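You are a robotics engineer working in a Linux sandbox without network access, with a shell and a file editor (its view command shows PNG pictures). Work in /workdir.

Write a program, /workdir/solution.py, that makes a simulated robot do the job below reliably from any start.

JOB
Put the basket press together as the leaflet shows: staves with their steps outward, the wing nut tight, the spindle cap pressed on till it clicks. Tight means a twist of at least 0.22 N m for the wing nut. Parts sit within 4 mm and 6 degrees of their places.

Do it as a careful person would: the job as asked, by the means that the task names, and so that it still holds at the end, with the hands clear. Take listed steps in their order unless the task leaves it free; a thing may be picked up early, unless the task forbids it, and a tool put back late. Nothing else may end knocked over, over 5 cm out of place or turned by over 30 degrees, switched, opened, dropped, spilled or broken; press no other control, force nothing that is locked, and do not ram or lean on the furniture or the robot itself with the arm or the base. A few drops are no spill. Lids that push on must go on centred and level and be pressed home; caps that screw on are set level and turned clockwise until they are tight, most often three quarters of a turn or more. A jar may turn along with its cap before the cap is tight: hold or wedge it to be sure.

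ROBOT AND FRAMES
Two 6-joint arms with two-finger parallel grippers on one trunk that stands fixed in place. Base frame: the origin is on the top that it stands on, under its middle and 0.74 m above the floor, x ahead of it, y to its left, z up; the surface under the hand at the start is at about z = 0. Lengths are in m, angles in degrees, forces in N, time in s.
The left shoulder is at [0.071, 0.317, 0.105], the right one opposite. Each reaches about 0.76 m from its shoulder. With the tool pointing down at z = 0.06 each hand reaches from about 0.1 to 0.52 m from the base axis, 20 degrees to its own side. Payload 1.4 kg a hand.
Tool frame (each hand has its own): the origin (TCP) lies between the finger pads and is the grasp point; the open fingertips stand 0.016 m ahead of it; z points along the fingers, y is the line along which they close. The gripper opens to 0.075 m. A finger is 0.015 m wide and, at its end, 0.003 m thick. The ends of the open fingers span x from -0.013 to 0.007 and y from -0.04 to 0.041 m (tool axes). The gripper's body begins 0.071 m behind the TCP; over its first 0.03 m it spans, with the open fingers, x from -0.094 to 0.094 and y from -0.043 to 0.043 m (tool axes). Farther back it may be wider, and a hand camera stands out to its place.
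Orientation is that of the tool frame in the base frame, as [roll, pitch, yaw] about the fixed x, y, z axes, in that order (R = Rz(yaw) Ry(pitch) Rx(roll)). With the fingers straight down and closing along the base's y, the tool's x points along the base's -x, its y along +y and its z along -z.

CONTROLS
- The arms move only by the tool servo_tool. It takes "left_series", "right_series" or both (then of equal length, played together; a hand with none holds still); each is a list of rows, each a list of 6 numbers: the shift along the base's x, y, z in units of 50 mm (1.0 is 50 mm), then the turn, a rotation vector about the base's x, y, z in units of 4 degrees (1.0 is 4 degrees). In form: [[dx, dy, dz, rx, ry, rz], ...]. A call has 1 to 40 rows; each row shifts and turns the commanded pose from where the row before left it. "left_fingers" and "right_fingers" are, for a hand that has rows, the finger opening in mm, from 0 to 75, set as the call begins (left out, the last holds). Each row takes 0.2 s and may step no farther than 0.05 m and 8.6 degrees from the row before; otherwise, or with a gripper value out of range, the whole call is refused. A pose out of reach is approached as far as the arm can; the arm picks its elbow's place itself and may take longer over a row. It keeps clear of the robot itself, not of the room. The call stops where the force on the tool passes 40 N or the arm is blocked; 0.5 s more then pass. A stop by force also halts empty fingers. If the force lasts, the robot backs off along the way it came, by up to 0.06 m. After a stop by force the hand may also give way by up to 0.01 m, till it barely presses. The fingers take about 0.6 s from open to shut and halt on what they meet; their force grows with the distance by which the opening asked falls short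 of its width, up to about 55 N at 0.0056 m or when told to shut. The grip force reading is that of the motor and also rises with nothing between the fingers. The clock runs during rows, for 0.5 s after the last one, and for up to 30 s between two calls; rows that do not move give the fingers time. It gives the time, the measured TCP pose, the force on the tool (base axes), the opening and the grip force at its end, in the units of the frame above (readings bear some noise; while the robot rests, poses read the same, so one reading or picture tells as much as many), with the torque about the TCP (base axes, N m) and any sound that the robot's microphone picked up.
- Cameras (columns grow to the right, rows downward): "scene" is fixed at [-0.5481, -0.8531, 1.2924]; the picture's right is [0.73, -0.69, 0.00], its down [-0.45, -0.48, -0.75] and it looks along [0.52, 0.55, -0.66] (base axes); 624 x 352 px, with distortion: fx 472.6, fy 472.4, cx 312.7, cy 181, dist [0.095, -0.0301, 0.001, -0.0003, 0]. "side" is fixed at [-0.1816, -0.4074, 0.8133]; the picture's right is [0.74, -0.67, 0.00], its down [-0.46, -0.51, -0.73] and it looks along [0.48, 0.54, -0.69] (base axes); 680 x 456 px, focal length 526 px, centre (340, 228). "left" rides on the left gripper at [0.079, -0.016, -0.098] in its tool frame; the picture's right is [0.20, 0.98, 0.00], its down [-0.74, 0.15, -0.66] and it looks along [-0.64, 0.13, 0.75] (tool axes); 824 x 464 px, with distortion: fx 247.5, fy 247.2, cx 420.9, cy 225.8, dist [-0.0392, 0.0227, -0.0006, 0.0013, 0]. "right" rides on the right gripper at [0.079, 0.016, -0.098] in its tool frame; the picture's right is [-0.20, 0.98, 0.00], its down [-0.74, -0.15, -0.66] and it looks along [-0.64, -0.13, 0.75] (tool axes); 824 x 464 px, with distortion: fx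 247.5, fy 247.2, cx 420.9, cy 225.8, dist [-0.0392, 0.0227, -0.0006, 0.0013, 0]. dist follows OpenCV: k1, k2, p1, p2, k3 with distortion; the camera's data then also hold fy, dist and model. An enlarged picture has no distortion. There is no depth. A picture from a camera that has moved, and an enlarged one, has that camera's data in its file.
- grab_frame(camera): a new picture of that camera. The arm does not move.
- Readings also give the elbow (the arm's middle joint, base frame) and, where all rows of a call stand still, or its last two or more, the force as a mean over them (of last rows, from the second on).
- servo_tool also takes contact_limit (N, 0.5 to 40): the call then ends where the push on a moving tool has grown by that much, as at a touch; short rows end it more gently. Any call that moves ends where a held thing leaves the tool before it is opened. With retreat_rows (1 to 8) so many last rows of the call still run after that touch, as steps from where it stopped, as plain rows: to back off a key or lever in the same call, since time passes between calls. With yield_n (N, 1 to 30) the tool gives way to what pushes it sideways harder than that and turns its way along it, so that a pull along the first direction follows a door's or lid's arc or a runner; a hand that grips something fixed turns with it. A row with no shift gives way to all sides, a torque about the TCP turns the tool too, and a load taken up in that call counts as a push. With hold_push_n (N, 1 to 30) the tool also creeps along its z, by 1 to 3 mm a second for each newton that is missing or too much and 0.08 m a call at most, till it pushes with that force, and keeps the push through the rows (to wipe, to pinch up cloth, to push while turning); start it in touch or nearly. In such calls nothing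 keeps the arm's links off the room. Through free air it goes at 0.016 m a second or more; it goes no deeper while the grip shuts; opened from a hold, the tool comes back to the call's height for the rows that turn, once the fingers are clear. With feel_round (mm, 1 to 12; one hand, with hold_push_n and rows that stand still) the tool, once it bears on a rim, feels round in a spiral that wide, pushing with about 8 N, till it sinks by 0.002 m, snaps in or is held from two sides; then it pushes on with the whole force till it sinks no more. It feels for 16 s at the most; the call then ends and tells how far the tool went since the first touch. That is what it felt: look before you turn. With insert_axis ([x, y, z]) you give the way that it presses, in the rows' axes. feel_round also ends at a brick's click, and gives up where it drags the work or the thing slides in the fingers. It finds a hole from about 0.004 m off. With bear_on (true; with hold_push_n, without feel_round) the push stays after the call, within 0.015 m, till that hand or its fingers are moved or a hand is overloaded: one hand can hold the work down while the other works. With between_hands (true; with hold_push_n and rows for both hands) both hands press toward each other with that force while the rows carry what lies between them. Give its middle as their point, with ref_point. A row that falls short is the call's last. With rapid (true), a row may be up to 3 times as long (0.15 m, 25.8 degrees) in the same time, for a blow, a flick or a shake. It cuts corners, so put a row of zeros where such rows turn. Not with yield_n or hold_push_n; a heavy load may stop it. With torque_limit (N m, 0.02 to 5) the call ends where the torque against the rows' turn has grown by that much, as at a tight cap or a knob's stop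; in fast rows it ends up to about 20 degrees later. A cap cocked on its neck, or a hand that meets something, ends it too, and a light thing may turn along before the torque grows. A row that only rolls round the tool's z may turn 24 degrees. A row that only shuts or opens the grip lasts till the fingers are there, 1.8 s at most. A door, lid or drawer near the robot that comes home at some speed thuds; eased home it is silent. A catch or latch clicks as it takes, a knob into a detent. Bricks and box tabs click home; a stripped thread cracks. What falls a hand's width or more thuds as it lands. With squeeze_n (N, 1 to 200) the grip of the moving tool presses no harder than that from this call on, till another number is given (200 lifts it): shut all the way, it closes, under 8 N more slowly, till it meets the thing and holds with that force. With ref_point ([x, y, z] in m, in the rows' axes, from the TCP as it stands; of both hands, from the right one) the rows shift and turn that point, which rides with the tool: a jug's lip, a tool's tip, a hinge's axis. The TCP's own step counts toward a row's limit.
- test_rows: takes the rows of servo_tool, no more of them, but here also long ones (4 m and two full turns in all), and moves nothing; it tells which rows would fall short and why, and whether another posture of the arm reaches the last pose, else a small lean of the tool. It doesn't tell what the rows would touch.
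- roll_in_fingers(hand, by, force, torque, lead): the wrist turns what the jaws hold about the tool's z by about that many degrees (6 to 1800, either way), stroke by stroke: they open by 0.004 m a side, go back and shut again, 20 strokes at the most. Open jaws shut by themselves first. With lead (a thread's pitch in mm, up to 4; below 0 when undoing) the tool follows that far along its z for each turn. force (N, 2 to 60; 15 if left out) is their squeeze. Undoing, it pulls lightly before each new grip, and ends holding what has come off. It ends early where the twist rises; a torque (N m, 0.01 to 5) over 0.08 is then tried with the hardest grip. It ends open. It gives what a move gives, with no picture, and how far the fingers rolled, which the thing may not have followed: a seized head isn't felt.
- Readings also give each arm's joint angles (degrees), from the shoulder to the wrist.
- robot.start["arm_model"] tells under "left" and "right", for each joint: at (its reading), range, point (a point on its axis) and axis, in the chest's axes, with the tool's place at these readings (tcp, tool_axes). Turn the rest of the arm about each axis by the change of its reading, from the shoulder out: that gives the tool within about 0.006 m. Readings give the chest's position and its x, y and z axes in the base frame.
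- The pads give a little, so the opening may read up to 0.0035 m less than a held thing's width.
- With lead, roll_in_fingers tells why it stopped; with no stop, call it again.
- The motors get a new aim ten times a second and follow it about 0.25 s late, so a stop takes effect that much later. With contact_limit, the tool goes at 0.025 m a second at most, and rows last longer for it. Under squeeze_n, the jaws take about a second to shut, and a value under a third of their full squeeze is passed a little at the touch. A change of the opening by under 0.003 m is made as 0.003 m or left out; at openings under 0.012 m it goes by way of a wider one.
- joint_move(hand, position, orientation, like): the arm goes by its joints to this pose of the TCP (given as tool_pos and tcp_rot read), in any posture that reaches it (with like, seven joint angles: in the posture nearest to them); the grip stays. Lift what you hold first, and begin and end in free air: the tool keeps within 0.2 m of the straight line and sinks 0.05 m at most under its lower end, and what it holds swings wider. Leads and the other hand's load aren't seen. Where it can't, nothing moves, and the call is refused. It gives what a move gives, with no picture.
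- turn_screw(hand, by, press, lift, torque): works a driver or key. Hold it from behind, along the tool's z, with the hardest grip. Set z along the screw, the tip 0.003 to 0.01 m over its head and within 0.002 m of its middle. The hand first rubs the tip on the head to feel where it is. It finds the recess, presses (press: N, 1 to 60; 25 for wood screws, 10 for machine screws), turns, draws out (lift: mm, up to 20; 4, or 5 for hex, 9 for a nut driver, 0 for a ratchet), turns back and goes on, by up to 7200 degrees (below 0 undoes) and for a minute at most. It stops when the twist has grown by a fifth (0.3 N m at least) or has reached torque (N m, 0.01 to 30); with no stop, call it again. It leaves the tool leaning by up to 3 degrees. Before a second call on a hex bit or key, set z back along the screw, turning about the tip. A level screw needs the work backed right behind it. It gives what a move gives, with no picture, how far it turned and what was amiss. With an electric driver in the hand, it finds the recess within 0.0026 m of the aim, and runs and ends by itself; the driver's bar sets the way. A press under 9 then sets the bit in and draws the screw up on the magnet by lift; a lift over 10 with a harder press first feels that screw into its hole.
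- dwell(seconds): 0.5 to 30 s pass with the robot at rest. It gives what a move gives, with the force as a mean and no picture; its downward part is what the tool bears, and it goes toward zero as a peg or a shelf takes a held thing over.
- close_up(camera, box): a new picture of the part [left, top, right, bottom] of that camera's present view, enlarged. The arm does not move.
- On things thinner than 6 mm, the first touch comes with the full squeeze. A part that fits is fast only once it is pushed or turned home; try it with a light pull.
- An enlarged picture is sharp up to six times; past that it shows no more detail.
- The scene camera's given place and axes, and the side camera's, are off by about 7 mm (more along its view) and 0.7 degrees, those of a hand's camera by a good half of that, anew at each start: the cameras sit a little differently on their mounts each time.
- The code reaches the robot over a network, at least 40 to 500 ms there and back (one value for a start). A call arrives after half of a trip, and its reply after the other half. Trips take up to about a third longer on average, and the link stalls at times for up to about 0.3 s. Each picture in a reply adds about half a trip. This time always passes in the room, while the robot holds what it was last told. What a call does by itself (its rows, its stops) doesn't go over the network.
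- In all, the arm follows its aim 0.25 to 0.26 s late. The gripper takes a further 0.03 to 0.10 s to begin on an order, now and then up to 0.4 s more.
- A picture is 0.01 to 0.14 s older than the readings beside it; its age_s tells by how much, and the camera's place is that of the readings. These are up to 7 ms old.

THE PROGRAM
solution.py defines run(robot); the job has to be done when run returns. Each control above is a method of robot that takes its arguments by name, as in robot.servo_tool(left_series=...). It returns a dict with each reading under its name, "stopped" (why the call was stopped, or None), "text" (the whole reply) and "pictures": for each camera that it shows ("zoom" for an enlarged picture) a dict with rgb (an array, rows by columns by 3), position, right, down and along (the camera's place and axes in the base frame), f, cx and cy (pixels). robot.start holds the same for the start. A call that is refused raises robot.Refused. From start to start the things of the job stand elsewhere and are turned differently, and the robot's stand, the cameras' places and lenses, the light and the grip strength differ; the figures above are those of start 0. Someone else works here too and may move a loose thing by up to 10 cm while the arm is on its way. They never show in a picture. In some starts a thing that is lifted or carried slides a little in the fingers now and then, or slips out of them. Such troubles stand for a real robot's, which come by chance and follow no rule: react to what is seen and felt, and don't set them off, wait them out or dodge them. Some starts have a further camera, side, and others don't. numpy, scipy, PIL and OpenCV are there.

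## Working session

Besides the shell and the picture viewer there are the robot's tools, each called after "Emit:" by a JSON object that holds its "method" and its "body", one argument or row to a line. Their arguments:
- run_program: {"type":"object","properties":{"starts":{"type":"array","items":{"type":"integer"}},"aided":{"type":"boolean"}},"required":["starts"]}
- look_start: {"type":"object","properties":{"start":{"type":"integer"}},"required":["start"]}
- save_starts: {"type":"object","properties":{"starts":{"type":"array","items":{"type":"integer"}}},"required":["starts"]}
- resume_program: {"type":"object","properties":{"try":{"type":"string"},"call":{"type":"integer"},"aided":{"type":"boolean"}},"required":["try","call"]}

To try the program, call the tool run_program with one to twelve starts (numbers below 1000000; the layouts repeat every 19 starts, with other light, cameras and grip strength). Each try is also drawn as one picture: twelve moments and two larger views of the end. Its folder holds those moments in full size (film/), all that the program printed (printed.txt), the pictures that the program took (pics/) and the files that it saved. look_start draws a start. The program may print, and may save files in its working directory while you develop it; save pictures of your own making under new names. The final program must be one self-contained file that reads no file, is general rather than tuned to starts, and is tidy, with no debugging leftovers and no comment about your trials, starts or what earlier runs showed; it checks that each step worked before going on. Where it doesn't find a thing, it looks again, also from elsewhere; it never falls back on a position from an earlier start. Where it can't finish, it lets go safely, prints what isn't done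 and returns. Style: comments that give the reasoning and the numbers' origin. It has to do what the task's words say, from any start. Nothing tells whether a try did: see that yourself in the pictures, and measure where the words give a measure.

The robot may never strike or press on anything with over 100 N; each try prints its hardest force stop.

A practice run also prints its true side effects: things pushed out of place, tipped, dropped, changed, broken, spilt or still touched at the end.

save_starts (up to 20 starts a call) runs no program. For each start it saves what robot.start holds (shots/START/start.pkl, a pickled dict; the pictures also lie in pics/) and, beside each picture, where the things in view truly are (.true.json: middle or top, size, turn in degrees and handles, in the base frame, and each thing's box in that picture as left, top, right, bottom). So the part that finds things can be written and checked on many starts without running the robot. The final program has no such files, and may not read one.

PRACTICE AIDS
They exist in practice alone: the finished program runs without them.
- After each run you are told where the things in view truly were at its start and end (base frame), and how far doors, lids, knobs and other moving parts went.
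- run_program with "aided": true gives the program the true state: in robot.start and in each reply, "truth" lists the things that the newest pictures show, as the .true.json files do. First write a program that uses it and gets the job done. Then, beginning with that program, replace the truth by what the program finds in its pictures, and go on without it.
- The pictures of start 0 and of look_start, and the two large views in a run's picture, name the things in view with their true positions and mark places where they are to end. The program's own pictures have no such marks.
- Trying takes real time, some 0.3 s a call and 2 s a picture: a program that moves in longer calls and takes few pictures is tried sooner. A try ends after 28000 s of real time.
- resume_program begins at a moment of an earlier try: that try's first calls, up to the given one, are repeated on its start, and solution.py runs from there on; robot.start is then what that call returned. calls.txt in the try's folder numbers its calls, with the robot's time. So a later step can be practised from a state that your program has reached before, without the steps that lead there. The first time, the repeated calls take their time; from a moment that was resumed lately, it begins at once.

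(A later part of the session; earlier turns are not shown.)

```bash
cd /workdir; cat src/c_arm* src/d_scene*
```

```text
# ---------------------------------------------------------------------------
# The arms.
# ---------------------------------------------------------------------------

# How far each joint's command must lead before it overcomes its friction. The elbow's
# sign is set against its neighbours' so that shaking all joints hardly tilts the tool.
STICTION = np.array([0.45, 0.55, -0.7, 0.65, 0.45, 0.6]) * DEG
# The joints' springs, in N m to the radian.
STIFFNESS = np.array([80, 80, 80, 10, 10, 10])
# A shake that dies away, in units of that, leaves every joint at its command.
FADE = np.linspace(2.0, 0.3, 12)


def spins(axis, angles):
    """Turns about one coordinate axis, as a stack of poses."""
    i, j = (axis + 1) % 3, (axis + 2) % 3
    T = np.tile(np.eye(4), (len(angles), 1, 1))
    T[:, i, i] = T[:, j, j] = np.cos(angles)
    T[:, j, i], T[:, i, j] = np.sin(angles), -np.sin(angles)
    return T


def tool_reading(reply, hand):
    R = Rotation.from_euler("xyz", reply[hand + "_tcp_rot"], degrees=True).as_matrix()
    return pose(R, reply[hand + "_tool_pos"])


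def camera_pose(picture):
    axes = np.array([picture["right"], picture["down"], picture["along"]]).T
    return pose(Rotation.from_matrix(axes).as_matrix(), picture["position"])


class Linkage:
    """An arm's geometry, taken from the robot's own model.

    Joint angles are in radians: bearing, shoulder, elbow and wrist pitch (each 0 when in line,
    with the arm straight up), the wrist's sideways lean and the roll. All methods take stacks.
    """

    AXES = (2, 1, 1, 1, 0, 2)

    def __init__(self, start, hand):
        model, used = start["arm_model"][hand], [0, 1, 3, 4, 5, 6]
        chest = pose(np.array(start["chest axes"]).T, start["chest position"])
        point = apply(chest, model["point"])[used]
        axis = np.array(model["axis"])[used] @ chest[:3, :3].T
        tool = chest @ pose(np.array(model["tool_axes"]).T, model["tcp"])
        meet = point[4] + axis[4] * ((point[5] - point[4]) @ axis[4])
        self.foot = np.r_[point[0, :2], point[1, 2]]
        self.out, *self.lengths = np.linalg.norm(np.diff([self.foot, *point[1:4], meet], axis=0), axis=1)
        self.tcp = -apply(inverse(tool), meet)
        at = self.solve(tool[None])
        sense = [F[0, :3, k] @ a for F, k, a in zip(self.frames(at), self.AXES, axis)]
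        travel = (np.array(model["range"]) - np.array(model["at"])[:, None])[used] * DEG
        self.limits = np.sort(at.T + np.sign(sense)[:, None] * travel, axis=1).T
        # With the elbow nearly straight, the least error in reach swings it a long way.
        self.limits[0, 2] = max(self.limits[0, 2], 20 * DEG)

    def frames(self, q):
        """The pose of each joint, then of the tool."""
        before = [shift(*self.foot), shift(self.out), *(shift(z=d) for d in self.lengths), np.eye(4)]
        frames = [np.eye(4)]
        for step, axis, angles in zip(before, self.AXES, q.T):
            frames.append(frames[-1] @ step @ spins(axis, angles))
        return frames[1:] + [frames[-1] @ shift(*self.tcp)]

    def solve(self, T):
        """The joint angles, elbow up, for tool poses; not a number where out of reach."""
        upper, fore, wrist = self.lengths
        meet = T[:, :3, 3] - T[:, :3, :3] @ self.tcp - self.foot
        bearing = np.arctan2(meet[:, 1], meet[:, 0])
        R = spins(2, -bearing) @ T
        pitch = np.arctan2(R[:, 0, 2], R[:, 2, 2]) % (2 * math.pi)
        r = np.hypot(meet[:, 0], meet[:, 1]) - self.out - wrist * np.sin(pitch)
        z = meet[:, 2] - wrist * np.cos(pitch)
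        cosine = (r * r + z * z - upper ** 2 - fore ** 2) / (2 * upper * fore)
        # The margin lets a noisy reading of a straight arm through.
        elbow = np.where(np.abs(cosine) < 1.02, np.arccos(np.clip(cosine, -1, 1)), np.nan)
        shoulder = np.arctan2(r, z) - np.arctan2(fore * np.sin(elbow), upper + fore * np.cos(elbow))
        return np.c_[bearing, shoulder, elbow, pitch - shoulder - elbow,
                     -np.arcsin(np.clip(R[:, 1, 2], -1, 1)), np.arctan2(R[:, 1, 0], R[:, 1, 1])]


class Arm:
    """One arm with its hand and camera. Poses and angles are the true ones, not those read.

    The readings differ from the truth by an offset and a sag in each joint and by how the whole
    arm stands. These errors are fitted to the camera's sightings of the press.
    """

    # Their likely sizes: joint offsets, sag for each metre of overhang, then a shift and a turn
    # of the whole arm, and of the tool on its wrist.
    DOUBT = np.r_[np.array([0.7, 0.7, 0.7, 3, 3, 3, 2, 2, 4, 6]) * DEG,
                  np.array([30, 30, 10]) * MM, np.array([0.5, 0.5, 5]) * DEG,
                  np.array([1, 1, 2]) * MM, np.array([0.3, 0.3, 0.1]) * DEG]

    def __init__(self, robot, hand):
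        self.robot, self.hand = robot, hand
        self.linkage = Linkage(robot.start, hand)
        self.errors = np.zeros(len(self.DOUBT))
        self.sightings = []
        self.lens = robot.start["pictures"][hand]
        self.mount = inverse(tool_reading(robot.start, hand)) @ camera_pose(self.lens)
        self.held = None        # the part in the hand, and its pose in the tool frame
        self.heard = ""         # the sounds during this arm's moves
        self.take_readings(robot.start)
        self.command = self.reading

    # -- The model ----------------------------------------------------------

    def bend(self, q):
        """True angles less read ones."""
        frames = self.linkage.frames(q)
        mass = (frames[5] @ shift(z=0.07))[:, :3, 3]
        bend = np.tile(self.errors[:6], (len(q), 1))
        for j in range(1, 5):
            overhang = np.cross(UP, mass - frames[j][:, :3, 3])
            bend[:, j] += self.errors[5 + j] * (overhang * frames[j][:, :3, Linkage.AXES[j]]).sum(1)
        return bend

    def ends(self):
        """What the errors add before the first joint and after the last."""
        foot = shift(*self.linkage.foot)
        return moved(foot, self.errors[10:16]) @ inverse(foot), moved(np.eye(4), self.errors[16:])

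    def frames(self, q):
        before, after = self.ends()
        frames = [before @ F for F in self.linkage.frames(np.atleast_2d(q))]
        return frames[:6] + [frames[6] @ after]

    def solve(self, T):
        before, after = self.ends()
        return self.linkage.solve(inverse(before) @ np.reshape(T, (-1, 4, 4)) @ inverse(after))

    def room(self, q):
        """Degrees to the nearest joint limit, by the true and by the read angles."""
        low, high = self.linkage.limits
        room = np.min([np.minimum(a - low, high - a).min(1) for a in (q, q - self.bend(q))], axis=0)
        return np.nan_to_num(room / DEG, nan=-90)

    def true_angles(self, reading):
        reading = np.atleast_2d(reading)
        return reading + self.bend(reading + self.errors[:6])

    @property
    def q(self):
        return self.true_angles(self.reading)[0]

    @property
    def T(self):
        return self.frames(self.q)[-1][0]

    @property
    def aim(self):
        """The pose that the arm would take if nothing held it back."""
        return self.frames(self.true_angles(self.command))[-1][0]

    def learn(self):
        """Fit the errors to the sightings: pairs of read angles and the tool's pose as seen."""
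        readings, seen = map(np.array, zip(*self.sightings))

        def misfit(scaled):
            self.errors = scaled * self.DOUBT
            model = self.frames(self.true_angles(readings))[-1]
            turns = Rotation.from_matrix(seen[:, :3, :3] @ model[:, :3, :3].transpose(0, 2, 1))
            # Play in the gears leaves each sighting some 0.5 mm and 0.12 degrees off.
            return np.r_[(seen - model)[:, :3, 3].ravel() / (0.5 * MM),
                         turns.as_rotvec().ravel() / (0.12 * DEG), scaled]

        misfit(least_squares(misfit, self.errors / self.DOUBT, loss="soft_l1", f_scale=2).x)

    # -- Moving -------------------------------------------------------------

    def take_readings(self, reply):
        self.reading = self.linkage.solve(tool_reading(reply, self.hand)[None])[0]
        self.opening = reply[self.hand + "_gripper_width"]
        self.force = np.array(reply[self.hand + "_force"])
        self.torque = np.array(reply[self.hand + "_ft_torque"])
        self.reply = reply

    def rows(self, commands):
        """The robot's rows, in its units of 50 mm and 4 degrees, that lead through these commands."""
        poses = self.linkage.frames(np.vstack([self.command, commands]))[-1]
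        return np.array([gap(A, B) / ([0.05] * 3 + [4 * DEG] * 3) for A, B in zip(poses, poses[1:])])

    def play(self, path, shake=0.0, fingers=None, **options):
        """Go through these joint angles, one to a row. Tells why it stopped early, if it did."""
        path = np.atleast_2d(path)
        swing = shake * (-1.0) ** np.arange(len(path))
        commands = path - self.bend(path) + swing[:, None] * STICTION
        # A row may step 50 mm and 8.6 degrees; longer steps are split.
        sizes = (np.linalg.norm(self.rows(commands).reshape(-1, 2, 3), axis=2) / (0.9, 2)).max(1)
        commands = np.vstack([np.linspace(a, b, int(size) + 2)[1:]
                              for a, b, size in zip([self.command, *commands], commands, sizes)])
        if fingers is not None:
            options[self.hand + "_fingers"] = min(fingers / MM, 75)
        for first in range(0, len(commands), 40):
            options[self.hand + "_series"] = self.rows(commands[first:first + 40]).tolist()
            try:
                self.take_readings(self.robot.servo_tool(**options))
            except self.robot.Refused as refusal:
                raise Trouble(f"the {self.hand} arm's move was refused: {refusal}") from refusal
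            self.command = commands[first:first + 40][-1]
            self.heard += "".join(line for line in self.reply["text"].splitlines() if line.startswith("heard"))
            stopped = self.reply["stopped"] or ("out of reach" in self.reply["text"] and "out of reach")
            if stopped:
                self.command = self.reading
                if self.held and "left the tool" in stopped:
                    raise Trouble(f"the {self.held[0].name} slipped in the fingers")
                return stopped
        return None

    def allows(self, corners):
        """Whether the robot's own guard lets the arm pass by way of these joint angles."""
        corners = np.vstack([self.true_angles(self.command), corners])
        path = np.vstack([np.linspace(a, b, 40 // len(corners) + 1)[1:] for a, b in zip(corners, corners[1:])])
        try:
            reply = self.robot.test_rows(**{self.hand + "_series": self.rows(path - self.bend(path)).tolist()})
        except self.robot.Refused:
            return False
        return "fall short" not in reply["text"]

    def glide(self, corners, **options):
        """Go through free air by way of these joint angles, easing in and out."""
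        corners = np.vstack([self.true_angles(self.command), corners])
        path = np.vstack([np.linspace(a, b, 25) for a, b in zip(corners, corners[1:])])
        tool = self.frames(path)[-1]
        swing = Rotation.from_matrix(tool[1:, :3, :3] @ tool[:-1, :3, :3].transpose(0, 2, 1)).magnitude()
        swing = np.maximum(swing, np.abs(np.diff(path, axis=0)).max(1))
        stride = np.linalg.norm(np.diff(tool[:, :3, 3], axis=0), axis=1)
        # At most 4 cm and 7 degrees to a row, and less with something in the hand.
        rows = np.r_[0, np.cumsum(np.maximum(stride / 0.04, swing / (7 * DEG)))] * (1.5 if self.held else 1)
        count = int(rows[-1]) + 4
        pace = np.minimum(np.minimum(np.arange(count) + 1, count - np.arange(count)), 4)
        along = np.cumsum(pace) / pace.sum() * rows[-1]
        stopped = self.play(np.array([np.interp(along, rows, angles) for angles in path.T]).T, **options)
        # In free air only friction parts a joint from its command; anything more is sag or drift.
        self.command = self.reading + np.clip(self.command - self.reading, -np.abs(STICTION), np.abs(STICTION))
        return stopped

    def follow(self, poses, shake=0.0, **options):
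        path = self.solve(poses)
        if self.room(path).min() < -2:
            raise Trouble(f"the {self.hand} arm cannot reach along its path")
        return self.play(path, shake, **options)

    def line(self, T, stride=5 * MM):
        """Poses that lead straight to T, by at most this stride and 3 degrees to a row."""
        start = self.aim
        step = gap(start, T)
        count = 1 + int(max(np.linalg.norm(step[:3]) / stride, np.linalg.norm(step[3:]) / (3 * DEG)))
        return [blend(start, T, (k + 1) / count) for k in range(count)]

    def settle(self, T, within=MM, way=()):
        """Bring the tool to pose T in free air, from close by or along a way of poses.

        Tells what kept it from getting there, if anything did.
        """
        foot, before = self.held[1] if self.held else np.eye(4), np.inf
        for attempt in range(4):
            stopped = self.follow([*way] + [T] * (len(FADE) + 1), np.r_[np.ones(len(way)), FADE, 0])
            miss, way = gap(self.T @ foot, T @ foot), ()
            miss = np.linalg.norm(miss[:3]) + 0.03 * np.linalg.norm(miss[3:])
            # A miss that a correction does not shrink means contact; more would only press harder.
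            if stopped or miss > max(0.8 * before, within + 3 * MM):
                return stopped or "something holds it back"
            # The shake shows where the command really leads, give or take 0.6 mm each time.
            self.command, before = self.command + (self.reading - self.command) / (1 + attempt / 2), miss
            if miss < within:
                break
        return None

    def grip(self, opening, **options):
        """Set the fingers and give them a second."""
        self.play(np.repeat(self.true_angles(self.command), 5, axis=0), fingers=opening, **options)

    def eased(self, poses, pivot):
        """These tool poses, each tipped outward as far as the wrist's range needs.

        The pivot is a point in the tool frame.
        """
        points = poses[:, :3, :3] @ pivot + poses[:, :3, 3]
        axes = unit(np.cross(points - self.linkage.foot, UP))
        poses, tipped = poses.copy(), poses.copy()
        room = self.room(self.solve(poses))
        for _ in range(30):
            if room.min() >= 2:
                break
            tipped[:, :3, :3] = Rotation.from_rotvec(axes * 1.5 * DEG).as_matrix() @ tipped[:, :3, :3]
            tipped[:, :3, 3] = points - tipped[:, :3, :3] @ pivot
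            now = self.room(self.solve(tipped))
            better = (room < 2) & (now > room)
            poses[better], room[better] = tipped[better], now[better]
        return poses

    def press(self, poses, force, shake):
        """Follow these poses with the load's foot bearing down with this force (N).

        Each joint leads by just what its spring needs. A command that simply lay deeper would
< truncated lines 302-306 >
...ss(F[0, :3, k], foot - F[0, :3, 3]) @ -UP for F, k in zip(frames, Linkage.AXES)]
        return self.play(self.solve(poses) + np.reshape(force, (-1, 1)) * torques / STIFFNESS, shake)

    # -- Looking ------------------------------------------------------------

    def picture(self, points=None, margin=8 * MM):
        """A picture from the hand: the whole view, or a close-up that takes in these points."""
        if points is None:
            return self.robot.grab_frame(camera=self.hand)["pictures"][self.hand]
        view = View(self.lens, [Link(self.T @ self.mount)])
        around = np.vstack([np.eye(3), -np.eye(3)]) * margin
        at = np.clip(view.project((np.asarray(points)[:, None] + around).reshape(-1, 3)), 0, view.size)
        # Past six times a close-up shows no more.
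        half = view.size / 2 * np.clip((np.ptp(at, axis=0) / view.size).max(), 1 / 6, 0.99)
        middle = np.clip((at.min(0) + at.max(0)) / 2, half, view.size - half)
        box = [int(k) for k in (*(middle - half), *(middle + half))]
        return self.robot.close_up(camera=self.hand, box=box)["pictures"]["zoom"]

    def hand_items(self, link):
        """The hand's own parts, which hide things from a camera."""
        fingers = [Item(FINGERS[side], link, Link(shift(y=side * self.opening / 2)), fitted=False,
                        margin=1.5 * MM) for side in (-1, 1)]
        return fingers + [Item(PALM, link, fitted=False, margin=3 * MM)]

    def calibrate_mount(self):
        """Find where the camera sits on the hand, from the fingers' edges at two openings."""
        at = self.mount[:3, 3]
        # The camera's given place is off by some 3 mm and 0.3 degrees along each axis.
        slip = Link(np.eye(4), (3, 3, 3, 0.3, 0.3, 0.3))
        chain, views = [Link(shift(*at)), slip, Link(shift(*-at) @ self.mount)], []
        for opening in (0.045, 0.075):
            self.grip(opening)
            items = [Item(FINGERS[side], Link(shift(y=side * self.opening / 2))) for side in (-1, 1)]
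            frame = [(0.005, y * (opening / 2 + 0.02), z) for y in (-1, 1) for z in (-0.04, 0.02)]
            views.append(View(self.picture(apply(self.T, frame)), chain, items))
        starts = [shift(*d) for d in np.vstack([np.zeros(3), np.eye(3), -np.eye(3)]) * 4 * MM]
        if best_fit(views, slip, starts, (3, 2, 1, 0.5, 0.25)).score() < 0.45:
            return False
        self.mount = chain_pose(chain)
        return True

    # -- The room that it takes ---------------------------------------------

    def balls(self, q):
        """Balls around the upper arm (5), forearm, wrist and hand: middles and radii."""
        frames = self.frames(q)
        upper, fore, wrist = self.linkage.lengths
        spots = ([(1, (0, 0, upper * t), 0.045) for t in np.linspace(0, 1, 5)]
                 + [(2, (-0.02, 0, fore * t), 0.045) for t in np.linspace(0.2, 1, 5)]
                 + [(3, (0, 0, wrist), 0.04), (3, (-0.045, 0, wrist + 0.01), 0.042), (5, (0, 0, 0.04), 0.036),
                    (6, (-0.041, 0, -0.08), 0.07), (6, (-0.015, 0, -0.02), 0.055),
                    (6, (0.035, 0, -0.115), 0.025), (6, self.mount[:3, 3] + (0.007, 0, -0.008), 0.022)])
        middles = np.stack([(frames[k] @ np.r_[at, 1])[:, :3] for k, at, _ in spots], axis=1)
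        return middles, np.array([radius for _, _, radius in spots])


# ---------------------------------------------------------------------------
# The table: what stands on it, and ways for the arms between these things.
# ---------------------------------------------------------------------------

class Thing:
    """Something on the table. Its pose is None while it is not known."""

    def __init__(self, name, shape, T=None, period=0, falls=()):
        self.name, self.shape, self.T = name, shape, T
        self.period = period    # degrees after which it looks the same; 0 if it is round
        self.falls = falls      # the turns that take it to the other ways it can lie
        self.corners = np.vstack(shape.blocks)
        self.low, self.high = self.corners.min(0), self.corners.max(0)
        self.centre, self.radius = (self.low + self.high) / 2, (self.high - self.low).max() / 2
        self.skin = np.array(bunches(np.vstack([shape.points[::4], self.corners])))

    def outline(self, T=None):
        return apply(self.T if T is None else T, self.corners)

    def middle(self, T=None):
        return apply(self.T if T is None else T, self.centre)

    def turns(self):
        """The turns about its own axis that make no difference."""
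        return np.array([rot_z(a) for a in np.arange(0, 360, self.period or 12)])

    def attitudes(self, step, fallen=False):
        """The ways it can rest on the table over the origin, at headings so many degrees apart."""
        found = []
        for R in (np.eye(4), *self.falls) if fallen else (np.eye(4),):
            rest = shift(*-self.middle(R)[:2], -self.outline(R)[:, 2].min()) @ R
            period = self.period if abs(R[2, 2]) > 0.99 else 360
            found += [rot_z(a) @ rest for a in np.arange(0, period or 1, step)]
        return np.array(found)


def grid(x, y, pitch):
    """Points of the table top, in rows."""
    u, v = np.meshgrid(np.arange(*x, pitch), np.arange(*y, pitch), indexing="ij")
    return np.stack([u, v, 0 * u], axis=-1)


def parked(arm, bearing=None):
    """Drawn back over its stand with the hand high, by default turned away from the other arm."""
    return np.array([30 * np.sign(arm.linkage.foot[1]) if bearing is None else bearing, -25, 80, 88, 0, 0]) * DEG


class Scene:
    # Clearances beyond this are all alike.
    PLENTY = 0.03

    def __init__(self, robot):
        self.robot = robot
        self.random = np.random.default_rng(0)
        self.left, self.right = self.arms = Arm(robot, "left"), Arm(robot, "right")
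        stand, mast = Shape(), Shape()
        stand.tube(0, 42, 0, 110)
        stand.box((-36, 36), (-100, 100), (0, 6), False)
        mast.tube(0, 50, 0, 900)
        self.things = [Thing("arm stand", stand, shift(*arm.linkage.foot[:2])) for arm in self.arms]
        self.things.append(Thing("camera mast", mast, shift()))
        # The hands stay above this height while anything on the table is unaccounted for.
        self.floor = 0.0
        # Postures in which something went wrong, as pairs of an arm and its joint angles.
        self.shunned = []
        self.press = self.rack = self.beyond = None
        self.clicked = False

    def other(self, arm):
        return self.left if arm is self.right else self.right

    def placed(self, *but):
        return [thing for thing in self.things if thing.T is not None and thing not in but]

    def clearance(self, arm, q, opening=None, skip=(), planning=False):
        """For each set of joint angles, the least distance from the arm and its load to anything.

        For planning, the hand counts as empty and the other arm as parked.
        """
        q, load, other = np.atleast_2d(q), None if planning else arm.held, self.other(arm)
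        skin = hand_skin(round((opening or arm.opening) / MM), np.sign(arm.mount[1, 3]))
        # The fingertips are meant to come close to the table.
        tips = (np.linalg.norm(skin[..., ::2], axis=2) < 0.02) * 0.008
        if load:
            skin = np.vstack([skin, apply(load[1], load[0].skin)])
            tips = np.vstack([tips, np.zeros(load[0].skin.shape[:2])])
        tool, (balls, radii) = arm.frames(q)[-1], arm.balls(q)
        heights = tool[:, 2, :3] @ skin.reshape(-1, 3).T + tool[:, 2, 3:] + tips.ravel()
        least = np.minimum(heights.min(1), (balls[:, 3:13, 2] - radii[3:13]).min(1))
        least = np.minimum(least - self.floor, self.PLENTY)
        # Balls around the bunches tell which of them need a closer look.
        middles = skin.mean(1)
        padding = np.r_[np.linalg.norm(skin - middles[:, None], axis=2).max(1), radii[3:13]]
        middles = np.concatenate([middles @ tool[:, :3, :3].transpose(0, 2, 1) + tool[:, None, :3, 3],
                                  balls[:, 3:13]], axis=1)
        for thing in self.placed(*skip):
            to_thing = inverse(thing.T)
            local = apply(to_thing, middles)
            row, k = np.nonzero(np.maximum(thing.low - local, local - thing.high).max(2) - padding < least[:, None])
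            if len(row):
                bound = thing.shape.distance(local[row, k]) - padding[k]
                np.minimum.at(least, row, bound + np.where(k < len(skin), 2 * padding[k], 0))
                close = (bound < least[row]) & (k < len(skin))
                T = to_thing @ tool[row[close]]
                points = skin[k[close]] @ T[:, :3, :3].transpose(0, 2, 1) + T[:, None, :3, 3]
                np.minimum.at(least, row[close], thing.shape.distance(points.reshape(-1, 3)).reshape(-1, 24).min(1))
        others, sizes = other.balls(parked(other) if planning else other.q)
        apart = np.linalg.norm(balls[:, :, None] - others, axis=3) - radii[:, None] - sizes
        folded = np.linalg.norm(balls[:, 13:, None] - balls[:, None, :5], axis=3) - radii[13:, None] - radii[:5]
        # The robot's own guard steps in early between the arms; the balls are roomy within one.
        return np.minimum(least, np.minimum(apart.min((1, 2)) - 0.01, folded.min((1, 2)) + 0.01))

    def waypoints(self, arm, ends, scatter, count):
        """Postures to try between two ends: raised over the straight way, or drawn back."""
        share = self.random.choice([0, 0, 0.25, 0.5, 0.75, 1, 1], count)
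        tools = arm.frames(ends)[-1]
        raised = []
        for t in share:
            T = moved(blend(*tools, t), self.random.normal(0, scatter, 6) * [0.15, 0.15, 0, 0.5, 0.5, 1])
            T[2, 3] += self.random.uniform(0.01, 0.2)
            raised.append(moved(T, np.r_[0, 0, 0, unit(np.cross(T[:3, 3] - arm.linkage.foot, UP))
                                         * self.random.uniform(0, 0.6)]))
        back = ends[0] + share[:, None] * (ends[1] - ends[0])
        back[:, 1:] += self.random.uniform(0.1, 1, (count, 1)) * (parked(arm) - back)[:, 1:]
        nodes = np.vstack([arm.solve(raised), back + self.random.normal(0, scatter / 2, back.shape)])
        nodes = nodes[arm.room(nodes) > 2]
        return nodes[self.clearance(arm, nodes) > 0.022]

    def route(self, arm, goal):
        """Joint angles by way of which the arm gets to the goal without touching anything."""
        ends = np.array([arm.q, goal])
        at_ends = self.clearance(arm, ends)

        def free(legs):
            paths = [np.linspace(a, b, 4 + int(np.abs(b - a).max() / (2.5 * DEG))) for a, b in legs]
            if not paths:
                return np.zeros(0, bool)
            q = np.vstack(paths)
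            # Underway the arm strays by up to a centimetre; near either end it goes slowly.
            needed = np.minimum((at_ends - 3 * MM + 0.03 * cdist(q, ends)).min(1), 0.018)
            firsts = np.cumsum([0] + [len(path) for path in paths[:-1]])
            return np.logical_and.reduceat(self.clearance(arm, q) >= needed, firsts)

        if free([ends])[0] and arm.allows(ends[1:]):
            return ends[1:]
        for scatter, count in ((0.1, 25), (0.15, 60), (0.25, 120), (0.4, 200)):
            nodes = self.waypoints(arm, ends, scatter, count)
            early = nodes[free([(ends[0], node) for node in nodes])]
            late = nodes[free([(node, ends[1]) for node in nodes])]
            lengths = cdist(early, ends[:1]) + cdist(early, late) + cdist(ends[1:], late)
            legs = [(early[k // len(late)], late[k % len(late)]) for k in np.argsort(lengths, None)[:count]]
            legs += [(node, node) for node in early if (node == late).all(1).any()]
            for leg in [leg for leg, good in zip(legs, free(legs)) if good][:3]:
                if arm.allows(np.vstack([leg, goal])):
                    return np.vstack([leg, goal])
        raise Trouble(f"the {arm.hand} arm finds no free way")

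    def travel(self, arm, goal, **options):
        stopped = arm.glide(self.route(arm, goal), **options)
        if stopped:
            raise Trouble(f"the {arm.hand} arm was stopped on its way: {stopped}")

    def park(self, arm, bearing=None):
        if np.abs(parked(arm, bearing) - arm.q).max() > 5 * DEG:
            self.travel(arm, parked(arm, bearing))

    def way_out(self, arm, T, straight=0.0, opening=None):
        """Poses from T that go straight up so far, and then by the best slant into the open.

        On the slant the hand may tip about its load's foot, to keep within its range.
        """
        way = [shift(z=h) @ T for h in np.linspace(0, straight, 1 + math.ceil(straight / (4 * MM)))]
        slants = [UP] + [(math.cos(a), math.sin(a), z) for a in np.arange(12) * 30 * DEG for z in (0.2, 1.5)]
        reaches = np.arange(16) * 7 * MM
        rays = np.tile(way[-1], (len(slants), len(reaches), 1, 1))
        rays[..., :3, 3] += unit(slants)[:, None] * reaches[:, None]
        rays = arm.eased(rays.reshape(-1, 4, 4), arm.held[1][:3, 3] if arm.held else np.zeros(3))
        q = arm.solve(rays)
        clear, reached = np.full(len(q), -1.0), arm.room(q) > 0
        clear[reached] = self.clearance(arm, q[reached], opening)
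        clear = clear.reshape(len(slants), -1)
        # The best slant ends in the open, is short, and nowhere comes closer than at its start.
        worth = np.minimum(clear, 0.024) + 4 * np.minimum.accumulate(clear, 1) - 0.05 * reaches
        worth[0] += 0.001
        best, count = np.unravel_index(worth.argmax(), worth.shape)
        return way + list(rays.reshape(*clear.shape, 4, 4)[best, 1:count + 1])

    def viewpoints(self, arm, target, distances, heights=(35, 88), count=12000, most=250):
        """Free postures that show the target clear of the fingers, from these distances and
        heights (degrees over the table)."""
        draw = lambda *limits: self.random.uniform(*limits, count)
        rays = spins(2, draw(0, 2 * math.pi)) @ spins(1, (90 + draw(*heights)) * DEG)
        # The fingers fill the picture's middle, so the target goes 14 to 30 degrees above that.
        cameras = rays @ spins(2, draw(0, 2 * math.pi)) @ spins(1, draw(-25, 25) * DEG) \
            @ spins(0, draw(-30, -20) * DEG)
        cameras[:, :3, 3] = target - rays[:, :3, 2] * draw(*distances)[:, None]
        q = arm.solve(cameras @ inverse(arm.mount))
        q = q[(arm.room(q) > 3) & (np.abs(q[:, 4]) < 50 * DEG)][:most]
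        return q[self.clearance(arm, q) > 0.022]

    def view(self, arm, picture, hand=None, fitted=(), hidden=()):
        """A hand's picture with the items to fit, and all else that may stand in front of them."""
        hand = hand or Link(arm.T)
        others = [Item(thing.shape, Link(thing.T), fitted=False, margin=1.5 * MM)
                  for thing in self.placed(*hidden)]
        return View(picture, [hand, Link(arm.mount)], [*fitted, *arm.hand_items(hand), *others])
```

```bash
cd /workdir; sed -n 296,310p src/c_arm.py; cat src/e_find.py src/e_search.py
```

```text
        return poses

    def press(self, poses, force, shake):
        """Follow these poses with the load's foot bearing down with this force (N).

        Each joint leads by just what its spring needs. A command that simply lay deeper would
        fold the soft wrist, and tip the load and slide it aside.
        """
        frames = self.frames(self.q)
        foot = (frames[-1][0] @ self.held[1])[:3, 3]
        torques = [np.cross(F[0, :3, k], foot - F[0, :3, 3]) @ -UP for F, k in zip(frames, Linkage.AXES)]
        return self.play(self.solve(poses) + np.reshape(force, (-1, 1)) * torques / STIFFNESS, shake)

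    # -- Looking ------------------------------------------------------------



# ---------------------------------------------------------------------------
# Finding the press, and calibrating the arms on it.
# ---------------------------------------------------------------------------

# The part of the table that the arms can work on.
TABLE_X, TABLE_Y = (0.04, 0.72), (-0.46, 0.68)
# While a part is unaccounted for, the hands stay this high: over the staves in their rack.
UNSEEN = 0.11


def free_pixels(view):
    """Which pixels show none of the view's other items: the hand, and things already found."""
    camera = chain_pose(view.chain)
    free = np.ones(view.size[::-1], np.uint8)
    for item in view.items:
        for block in () if item.fitted else item.shape.blocks:
            local = apply(inverse(camera) @ chain_pose(item.chain), block)
            local = local[local[:, 2] > 0.005]
            if len(local) > 2:
                cv2.fillConvexPoly(free, cv2.convexHull(view.pixels(local).astype(np.int32)), 0)
    return cv2.erode(free, np.ones((5, 5))) > 0


def peaks(scores, count, apart):
    """Indices of the highest local maxima of a 2-d array."""
    top = (scores == cv2.dilate(scores, np.ones((apart, apart)))) & (scores > 0)
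    return np.argwhere(top)[np.argsort(-scores[top])[:count]]


def locate_dish(pictures):
    """Roughly where the press stands: the one red disc of 18 cm, in any of these pictures."""
    pitch = 5 * MM
    spots = grid(TABLE_X, TABLE_Y, pitch) + (0, 0, 0.045)
    red = np.zeros(spots.shape[:2], np.float32)
    for picture in pictures:
        view = View(picture, [Link(camera_pose(picture))])
        at = view.project(spots.reshape(-1, 3)).reshape(*red.shape, 2).astype(np.float32)
        colour = cv2.remap(view.image, at, None, cv2.INTER_LINEAR)
        # Log of red over green: 0.1 to 0.35 on the wood, over 0.7 on the red paint.
        red = np.maximum(red, colour[..., 0] - colour[..., 1] > 0.55)
    disc = cv2.getStructuringElement(cv2.MORPH_ELLIPSE, (37, 37)).astype(np.float32)
    filled = cv2.filter2D(red, -1, disc / disc.sum(), borderType=cv2.BORDER_CONSTANT)
    filled = cv2.GaussianBlur(filled, (0, 0), 2)
    best = np.unravel_index(filled.argmax(), filled.shape)
    return spots[best][:2] if filled[best] > 0.5 else None


def best_turn(view, item, period):
    """Fit an upright item whose place is about right, trying all its turns."""
    link, yaws = item.chain[0], np.arange(0, period, 1.5)
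    T = chain_pose(item.chain)
    maps = edge_maps(view, 0.8 * view.scale(T[:3, 3]))
    scores = np.array([sweep(view, maps, item.shape, T @ rot_z(yaw), np.zeros((1, 3))) for yaw in yaws])
    return best_fit([view], link, [link.T] + [link.T @ rot_z(yaws[i]) for i, _ in peaks(scores, 3, 5)])


def sight_press(scene, arm):
    """Find the dish in the hand's picture. Gives the tool's true pose, or None, and how well
    the feet show at each of the eight turns that the sockets leave open."""
    press, first = scene.press, not (scene.left.sightings or scene.right.sightings)
    doubt = 0.045 if len(arm.sightings) < 2 else 0.02
    hand = Link(arm.T, (doubt / MM,) * 3 + (doubt / 0.15 / DEG,) * 3)
    # The sockets would mislead until their turn is known, so at first rim and spindle go alone.
    item = Item(dish_shape(0) if first else press.shape, Link(press.T))
    view = scene.view(arm, arm.picture(press.outline(), doubt + 0.01), hand, [item], [press, scene.beyond])
    middle, eye = apply(press.T, (0, 0, 0.05)), (arm.T @ arm.mount)[:3, 3]
    sight = unit(middle - eye)
    across = unit(np.cross(sight, UP))
    offsets = grid((-doubt, doubt), (-doubt, doubt), 1.5 * MM) @ [across, np.cross(sight, across), sight]
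    maps, free, starts = edge_maps(view, 1.5 * view.scale(middle)), free_pixels(view), []
    for depth in (0,) if len(arm.sightings) > 2 else (-0.02, 0, 0.02):
        scores = sweep(view, maps, item.shape, press.T, offsets.reshape(-1, 3) + depth * sight, free)
        for i, j in peaks(scores.reshape(offsets.shape[:2]), 2, 5):
            # The dish may seem displaced because it is, or because the hand leans.
            lean = about(eye, np.cross(offsets[i, j], sight) / np.linalg.norm(middle - eye))
            starts += [shift(*-depth * sight) @ about(middle, sight * twist * DEG) @ change @ arm.T
                       for change in (lean, shift(*-offsets[i, j]))
                       for twist in ((0,) if arm.sightings else (-3, 3))]
    fit = best_fit([view], hand, starts, (4, 2, 1, 0.5, 0.3))
    if first:
        item.shape = press.shape
        fit = best_turn(view, item, 45)
    # True fits score 0.55 to 0.7, false ones under 0.4.
    if fit.score() < 0.46 or fit.seen() < 1000:
        return None, 0
    seen = chain_pose(item.chain)
    if first:
        # The first sighting says where the press stands, taking the hand's reading for true.
        press.T = upright(arm.T @ inverse(hand.T) @ seen)
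        press.T[2, 3] = 0
    tool, votes = press.T @ inverse(seen) @ hand.T, []
    for k in range(8):
        feet = Item(feet_shape(), Link(press.T @ rot_z(45 * k)))
        fit = Fit([scene.view(arm, view.picture, Link(tool), [feet], [scene.beyond])], (0.5,))
        votes.append(fit.seen() * (fit.score() - 0.15))
    return tool, np.array(votes)


def calibrate(scene, arm):
    """Look at the press from postures as unlike as can be, until the arm's errors are known."""
    choices = scene.viewpoints(arm, apply(scene.press.T, (0, 0, 0.06)), (0.2, 0.34), (35, 75))
    steepness = unit((arm.frames(choices)[-1] @ arm.mount)[:, :3, 3] - scene.press.T[:3, 3])[:, 2]
    taken, mounted, votes = [arm.q], False, 0
    for _ in range(18):
        # The dish is easiest to find from above. Later each step goes a moderate way, so that
        # the last sightings still tell where to look.
        worth = cdist(choices, taken).min(1) - 0.4 * np.linalg.norm(choices - arm.q, axis=1)
        taken.append(choices[np.argmax(worth if arm.sightings else np.minimum(worth, 0.1) + steepness)])
        try:
            scene.travel(arm, taken[-1])
        except Trouble:
            continue
        mounted = mounted or arm.calibrate_mount()
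        seen, feet = sight_press(scene, arm) if mounted else (None, 0)
        if seen is not None:
            arm.sightings.append((arm.reading, seen))
            arm.learn()
            votes = votes + feet
        if len(arm.sightings) == 8:
            return votes
    raise Trouble(f"the {arm.hand} camera does not make out the press")


def recentre(scene):
    """Correct the press's place, which came from one crooked reading, by where the arms stand."""
    change = inverse(upright(blend(*(arm.ends()[0] for arm in scene.arms), 0.5)))
    change[2, 3] = 0
    scene.press.T = change @ scene.press.T
    for arm in scene.arms:
        arm.sightings = [(reading, change @ T) for reading, T in arm.sightings]
        arm.learn()


def find_press(scene):
    """Raise both hands, find the press, and calibrate each arm on it."""
    for arm in scene.arms:
        out = arm.T[:3, 3] - arm.linkage.foot
        arm.follow(arm.line(shift(*arm.T[:2, 3], 0.24) @ rot_z(math.atan2(out[1], out[0]) / DEG)
                            @ rot_y(140) @ rot_z(arm.q[5] / DEG), 0.02))
    # Nothing of the kit stands higher than the spindle.
    scene.floor = SPINDLE_TOP * MM
    pictures = [p for name, p in scene.robot.start["pictures"].items() if name in ("scene", "side")]
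    for bearings in ((-20, 40), (20, 10), (-45, -10)):
        for arm, bearing in zip(scene.arms, bearings):
            scene.park(arm, bearing)
            pictures.append(arm.picture())
        place = locate_dish(pictures)
        if place is not None:
            break
    else:
        raise Trouble("the press is nowhere to be seen")
    scene.press = Thing("press", dish_shape(), shift(*place))
    # Until the rest is found, the hands stay over the staves' tops and near the press's far rim.
    beyond = Shape()
    beyond.box((150, 400), (-500, 500), (0, 300), False)
    scene.beyond = Thing("unknown ground", beyond, shift(*place))
    scene.things += [scene.press, scene.beyond]
    scene.floor = UNSEEN
    votes = 0
    for arm in scene.arms:
        scene.park(scene.other(arm))
        votes = votes + calibrate(scene, arm)
    scene.things.remove(scene.press)
    scene.press = Thing("press", press_shape(), scene.press.T @ rot_z(45 * votes.argmax()))
    scene.things.append(scene.press)
    recentre(scene)


# ---------------------------------------------------------------------------
# Finding the loose things: guesses from a wide picture, proved by a close-up.
# ---------------------------------------------------------------------------

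def measure(scene, arm, thing, T, doubt, swing=0, leaning=1.5):
    """Take a close look at a thing that is within doubt of pose T and swing degrees of its heading.

    Gives the pose that fits best, and the fit.
    """
    upright_or_inverted, middle, pitch = abs(T[2, 2]) > 0.95, thing.middle(T), max(doubt / 12, MM)
    has_heading = thing.period or not upright_or_inverted
    any_turn = thing.period == 180 and upright_or_inverted and isinstance(thing, Part)
    turning = 20 if any_turn else 3 + swing if has_heading else 0.01
    link = Link(shift(*middle), (doubt / MM, doubt / MM, 1, leaning, leaning, turning))
    item = Item(thing.shape, link, Link(shift(*-middle) @ T))
    view = scene.view(arm, arm.picture(thing.outline(T), doubt + 3 * MM), None, [item], [thing])
    maps = edge_maps(view, 0.8 * pitch / MM * view.scale(middle))
    offsets = grid((-doubt, doubt), (-doubt, doubt), pitch)
    yaws = np.linspace(-swing, swing, 1 + 2 * int(bool(has_heading) * swing * DEG * thing.radius / pitch / 2))
    scores = np.array([sweep(view, maps, thing.shape, about(middle, UP * yaw * DEG) @ T, offsets.reshape(-1, 3))
                       for yaw in yaws]).reshape(len(yaws), *offsets.shape[:2])
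    starts = [shift(*middle + offsets[i, j]) @ rot_z(yaws[scores[:, i, j].argmax()] if len(yaws) > 1 else 0)
              for i, j in peaks(scores.max(0), 3, 3)]
    fit = best_fit([view], link, [link.T] + starts, (2 * pitch / MM, pitch / MM, 0.5, 0.25))
    if any_turn:
        # A round middle fits passably at any turn.
        fit = best_turn(view, item, thing.period)
    return chain_pose(item.chain), fit


def convincing(fit):
    """True fits score 0.45 to 0.8. Chance gives a large shape 0.2 and a small one up to 0.4."""
    return fit.score() > 0.32 + 18 / max(fit.seen(), 120)


def shows_all(fit, thing, eye):
    """Whether each quarter of a thing's length is borne out; a row of staves fits in part when
    it is shifted by one. The eye is given in the thing's frame."""
    points = thing.shape.edges_from(eye)[0]
    points, trace = points[~thing.shape.hides(eye, points)], fit.traces[0]
    axis = (thing.high - thing.low)[:2].argmax()
    due, bounds = np.histogram(points[:, axis], 4)
    return (np.histogram(trace.points[:, axis], bounds, weights=trace.support)[0] >= 0.21 * due).all()


def inspect(scene, arm, part, doubt=0.012):
    """Correct a part's pose by a close look. Tells whether it is there."""
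    T, fit = measure(scene, arm, part, part.T, doubt)
    print("  inspect", part.name, round(fit.score(), 2), round(fit.seen()), show(gap(part.T, T)))
    if convincing(fit):
        part.T = T
    return convincing(fit)


def showing(arm, cameras, spots):
    """For each pose of the camera, which spots it shows from near enough and steeply enough."""
    view = View(arm.lens, [Link(arm.mount)], arm.hand_items(Link(np.eye(4))))
    free = cv2.erode(free_pixels(view).astype(np.uint8), np.ones((25, 25)), borderValue=0) > 0
    rays = spots.reshape(-1, 3) - cameras[:, None, :3, 3]
    at = np.clip(view.pixels((rays @ cameras[:, :3, :3]).reshape(-1, 3)), 0, view.size - 1).astype(int)
    lengths = np.linalg.norm(rays, axis=2)
    shown = free[at[:, 1], at[:, 0]].reshape(lengths.shape) & (lengths < 0.43) & (-rays[..., 2] > 0.57 * lengths)
    return shown.reshape(len(cameras), *spots.shape[:-1])


def guesses(view, thing, attitudes, admits):
    """The poses on the table at which a thing's edges best meet those in a wide picture.

    The function admits tells which spots of the table are to be tried.
    """
    pitch = np.clip(thing.radius / 14, 2.5 * MM, 5 * MM)
    spots, free = grid(TABLE_X, TABLE_Y, pitch), free_pixels(view)
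    maps = edge_maps(view, max(0.4 * pitch / MM, 1))
    # Bare table needs no trying: there have to be edges about the spot.
    busy = cv2.GaussianBlur(maps.max(0) * free, (0, 0), 0.5 * thing.radius / MM)
    at = view.project(spots.reshape(-1, 3) + UP * thing.centre[2]).reshape(*spots.shape[:2], 2)
    tried = admits(spots) & (cv2.remap(busy, at.astype(np.float32), None, cv2.INTER_LINEAR) > 0.05)
    # Which edges show is worked out once for each tile of the table.
    tiles = spots[..., :2] // max(0.08, thing.radius) @ (1000, 1)
    scores = np.zeros((len(attitudes), *tiles.shape))
    for tile in np.unique(tiles[tried]):
        here = tried & (tiles == tile)
        middle = spots[here].mean(0)
        for k, attitude in enumerate(attitudes):
            scores[k][here] = sweep(view, maps, thing.shape, shift(*middle) @ attitude, spots[here] - middle, free)
    return [(shift(*spots[i, j]) @ attitudes[scores[:, i, j].argmax()], 2 * pitch + 4 * MM)
            for i, j in peaks(scores.max(0), 3, 9) if scores[:, i, j].max() > 0.2 + 0.002 / thing.radius]


def spot(scene, arm, picture, thing, attitudes, admits):
    """Look for one thing in the wide picture that the arm has just taken.

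    Gives the places where only a part of it seemed to show.
    """
    hints = []
    for T, doubt in guesses(scene.view(arm, picture), thing, attitudes, admits):
        T, fit = measure(scene, arm, thing, T, doubt, 7, 0.3 if abs(T[2, 2]) > 0.99 else 3)
        print("  spot", thing.name, round(fit.score(), 2), round(fit.seen()), thing.middle(T) / MM, round(yaw_of(T)), round(tilt_of(T)), convincing(fit))
        if convincing(fit):
            if shows_all(fit, thing, apply(inverse(T), (arm.T @ arm.mount)[:3, 3])):
                thing.T = upright(T) if T[2, 2] > 0.99 else T
                return []
            hints.append(thing.middle(T))
    return hints


def search(scene, things, near, radius, fallen=False):
    """Look over the table from one place after another, first within this radius of a point,
    until these things are found. The larger go first, lest a small shape be found in them."""
    spots = grid(TABLE_X, TABLE_Y, 0.02).reshape(-1, 3)

    def around(point, reach):
        return np.exp(-(np.linalg.norm((spots - point)[:, :2], axis=1) / reach) ** 4)

    wanted, options = around(near, radius) + 0.003, []
    for arm in scene.arms:
        targets = spots[scene.random.choice(len(spots), 12000, p=wanted / wanted.sum())]
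        q = scene.viewpoints(arm, targets, (0.2, 0.34), (45, 88))
        options += zip([arm] * len(q), q, showing(arm, arm.frames(q)[-1] @ arm.mount, spots))
    for look in range(min(18, len(options))):
        arm, q, shown = options.pop(np.argmax([wanted @ shown * (1 - 0.05 * np.linalg.norm(q - arm.q))
                                               for arm, q, shown in options]))
        try:
            scene.park(scene.other(arm))
            scene.travel(arm, q)
        except Trouble:
            continue
        wanted[shown] *= 0.25
        picture, camera = arm.picture(), (arm.T @ arm.mount)[None]
        print(" view", look, arm.hand, camera[0, :3, 3] / MM); keep(arm, picture)

        def admits(points):
            close = np.linalg.norm((points - near)[..., :2], axis=-1) < radius * (1.4 + 0.2 * look)
            return close & showing(arm, camera, points)[0]

        for thing in sorted(things, key=lambda thing: -thing.radius):
            if thing.T is None:
                attitudes = thing.attitudes(5 if thing.radius > 0.1 else 10, fallen or look > 9)
                for hint in spot(scene, arm, picture, thing, attitudes, admits):
                    wanted += around(hint, 1.2 * thing.radius + 0.02)
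        if all(thing.T is not None for thing in things):
            return
    raise Trouble("nowhere to be seen: " + ", ".join(thing.name for thing in things if thing.T is None))


def match_leaflet(view, cards):
    """How like the leaflet a picture looks at each pose, slid across by up to 20 cm in steps of 5 mm."""
    up, across = np.meshgrid(np.arange(5, 300, 5), np.arange(-405, 410, 5), indexing="ij")
    pattern = -sum(dark * (np.hypot((across - y) / wide, (up - z) / high) < 1) for y, z, wide, high, dark in DRAWINGS)
    pattern = cv2.GaussianBlur(pattern.astype(np.float32), (0, 0), 0.8)[:, 40:-40]
    points = apply(rot_y(30), np.c_[0 * up.ravel(), across.ravel(), up.ravel()] * MM)
    green = np.where(free_pixels(view), view.image[..., 1], np.nan)
    scores = []
    for T in cards:
        at = view.project(apply(T, points)).reshape(*up.shape, 2).astype(np.float32)
        strip = cv2.remap(green, at, None, cv2.INTER_LINEAR, borderValue=np.nan)
        # What is out of sight passes for blank card.
        strip[np.isnan(strip)] = np.nanpercentile(np.r_[strip.ravel(), 0], 65)
        scores.append(cv2.matchTemplate(strip, pattern, cv2.TM_CCOEFF_NORMED)[0])
    return np.array(scores)


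def find_leaflet(scene):
    """Find the leaflet behind the press, so that the hands can use the room up to it."""
    arm, middle = scene.left, scene.press.T[:3, 3]
    cards = [shift(*middle) @ rot_z(yaw) @ shift(x) for yaw in range(-20, 21, 2) for x in np.arange(0.11, 0.36, 0.005)]
    scene.park(scene.other(arm))
    choices = scene.viewpoints(arm, middle + (0.25, 0, 0.1), (0.4, 0.55), (12, 35))
    scores = []
    for q in choices[np.argsort(np.linalg.norm(choices - parked(arm, -20), axis=1))][:50:10]:
        with contextlib.suppress(Trouble):
            scene.travel(arm, q)
        picture = arm.picture(); keep(arm, picture)
        scores.append(match_leaflet(scene.view(arm, picture, hidden=[scene.beyond]), cards))
        likeness = np.mean(scores, axis=0)
        card, slide = np.unravel_index(likeness.argmax(), likeness.shape)
        T = cards[card] @ shift(y=(slide - 40) * 5 * MM)
        print("  leaflet", round(likeness.max(), 2), T[:2, 3] / MM, round(yaw_of(T)))
        # The true place scores 0.6 to 0.8, any other under 0.3.
        if len(scores) > 1 and likeness.max() > 0.5:
            scene.things.remove(scene.beyond)
            scene.things.append(Thing("leaflet", leaflet_shape(), T))
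            return


def find_kit(scene, parts):
    """Find the rack with its staves, and the other parts."""
    find_leaflet(scene)
    scene.rack = Thing("rack", rack_shape(SLOTS), period=180)
    scene.things += [scene.rack, *parts]
    search(scene, [scene.rack] + [part for part in parts if part.name != "stave"], scene.press.T[:3, 3], 0.42)
    for stave, slot in zip([part for part in parts if part.name == "stave"], SLOTS):
        stave.T = scene.rack.T @ slot
    scene.things.remove(scene.rack)
    scene.rack = Thing("rack", rack_shape(), scene.rack.T)
    scene.things.append(scene.rack)
    scene.floor = 0.0


def look_on_press(scene, part, likely):
    """Look from three places whether a part is in one of these poses."""
    arm = scene.left
    scene.park(scene.other(arm))
    choices = scene.viewpoints(arm, np.mean([part.middle(T) for T in likely], axis=0), (0.16, 0.28), (25, 70))
    for q in choices[:3]:
        with contextlib.suppress(Trouble):
            scene.travel(arm, q)
        T, fit = max((measure(scene, arm, part, T, 5 * MM) for T in likely),
                     key=lambda found: found[1].score() * min(found[1].seen(), 60))
        print("  on press", part.name, round(fit.score(), 2), round(fit.seen()), T[:3, 3] / MM)
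        if convincing(fit):
            part.T = T
            return


def find_again(scene, part, seats):
    """Find a part that was moved or has fallen: on or over its seats, in the rack, or on the table."""
    if part.name == "stave":
        likely = [*seats, *resting_places(scene, part)]
    else:
        likely = [shift(z=h) @ seats[0] for h in np.arange(-0.01, part.entry - part.seat + 0.005, 0.005)]
    likely = [T for T in likely if np.linalg.norm((T[:3, 3] - part.last)[:2]) < 0.09]
    for arm in scene.arms:
        scene.park(arm)
    scene.floor = UNSEEN
    try:
        if likely:
            look_on_press(scene, part, likely)
        if part.T is None:
            search(scene, [part], part.last, 0.13, True)
    finally:
        scene.floor = 0.0
```

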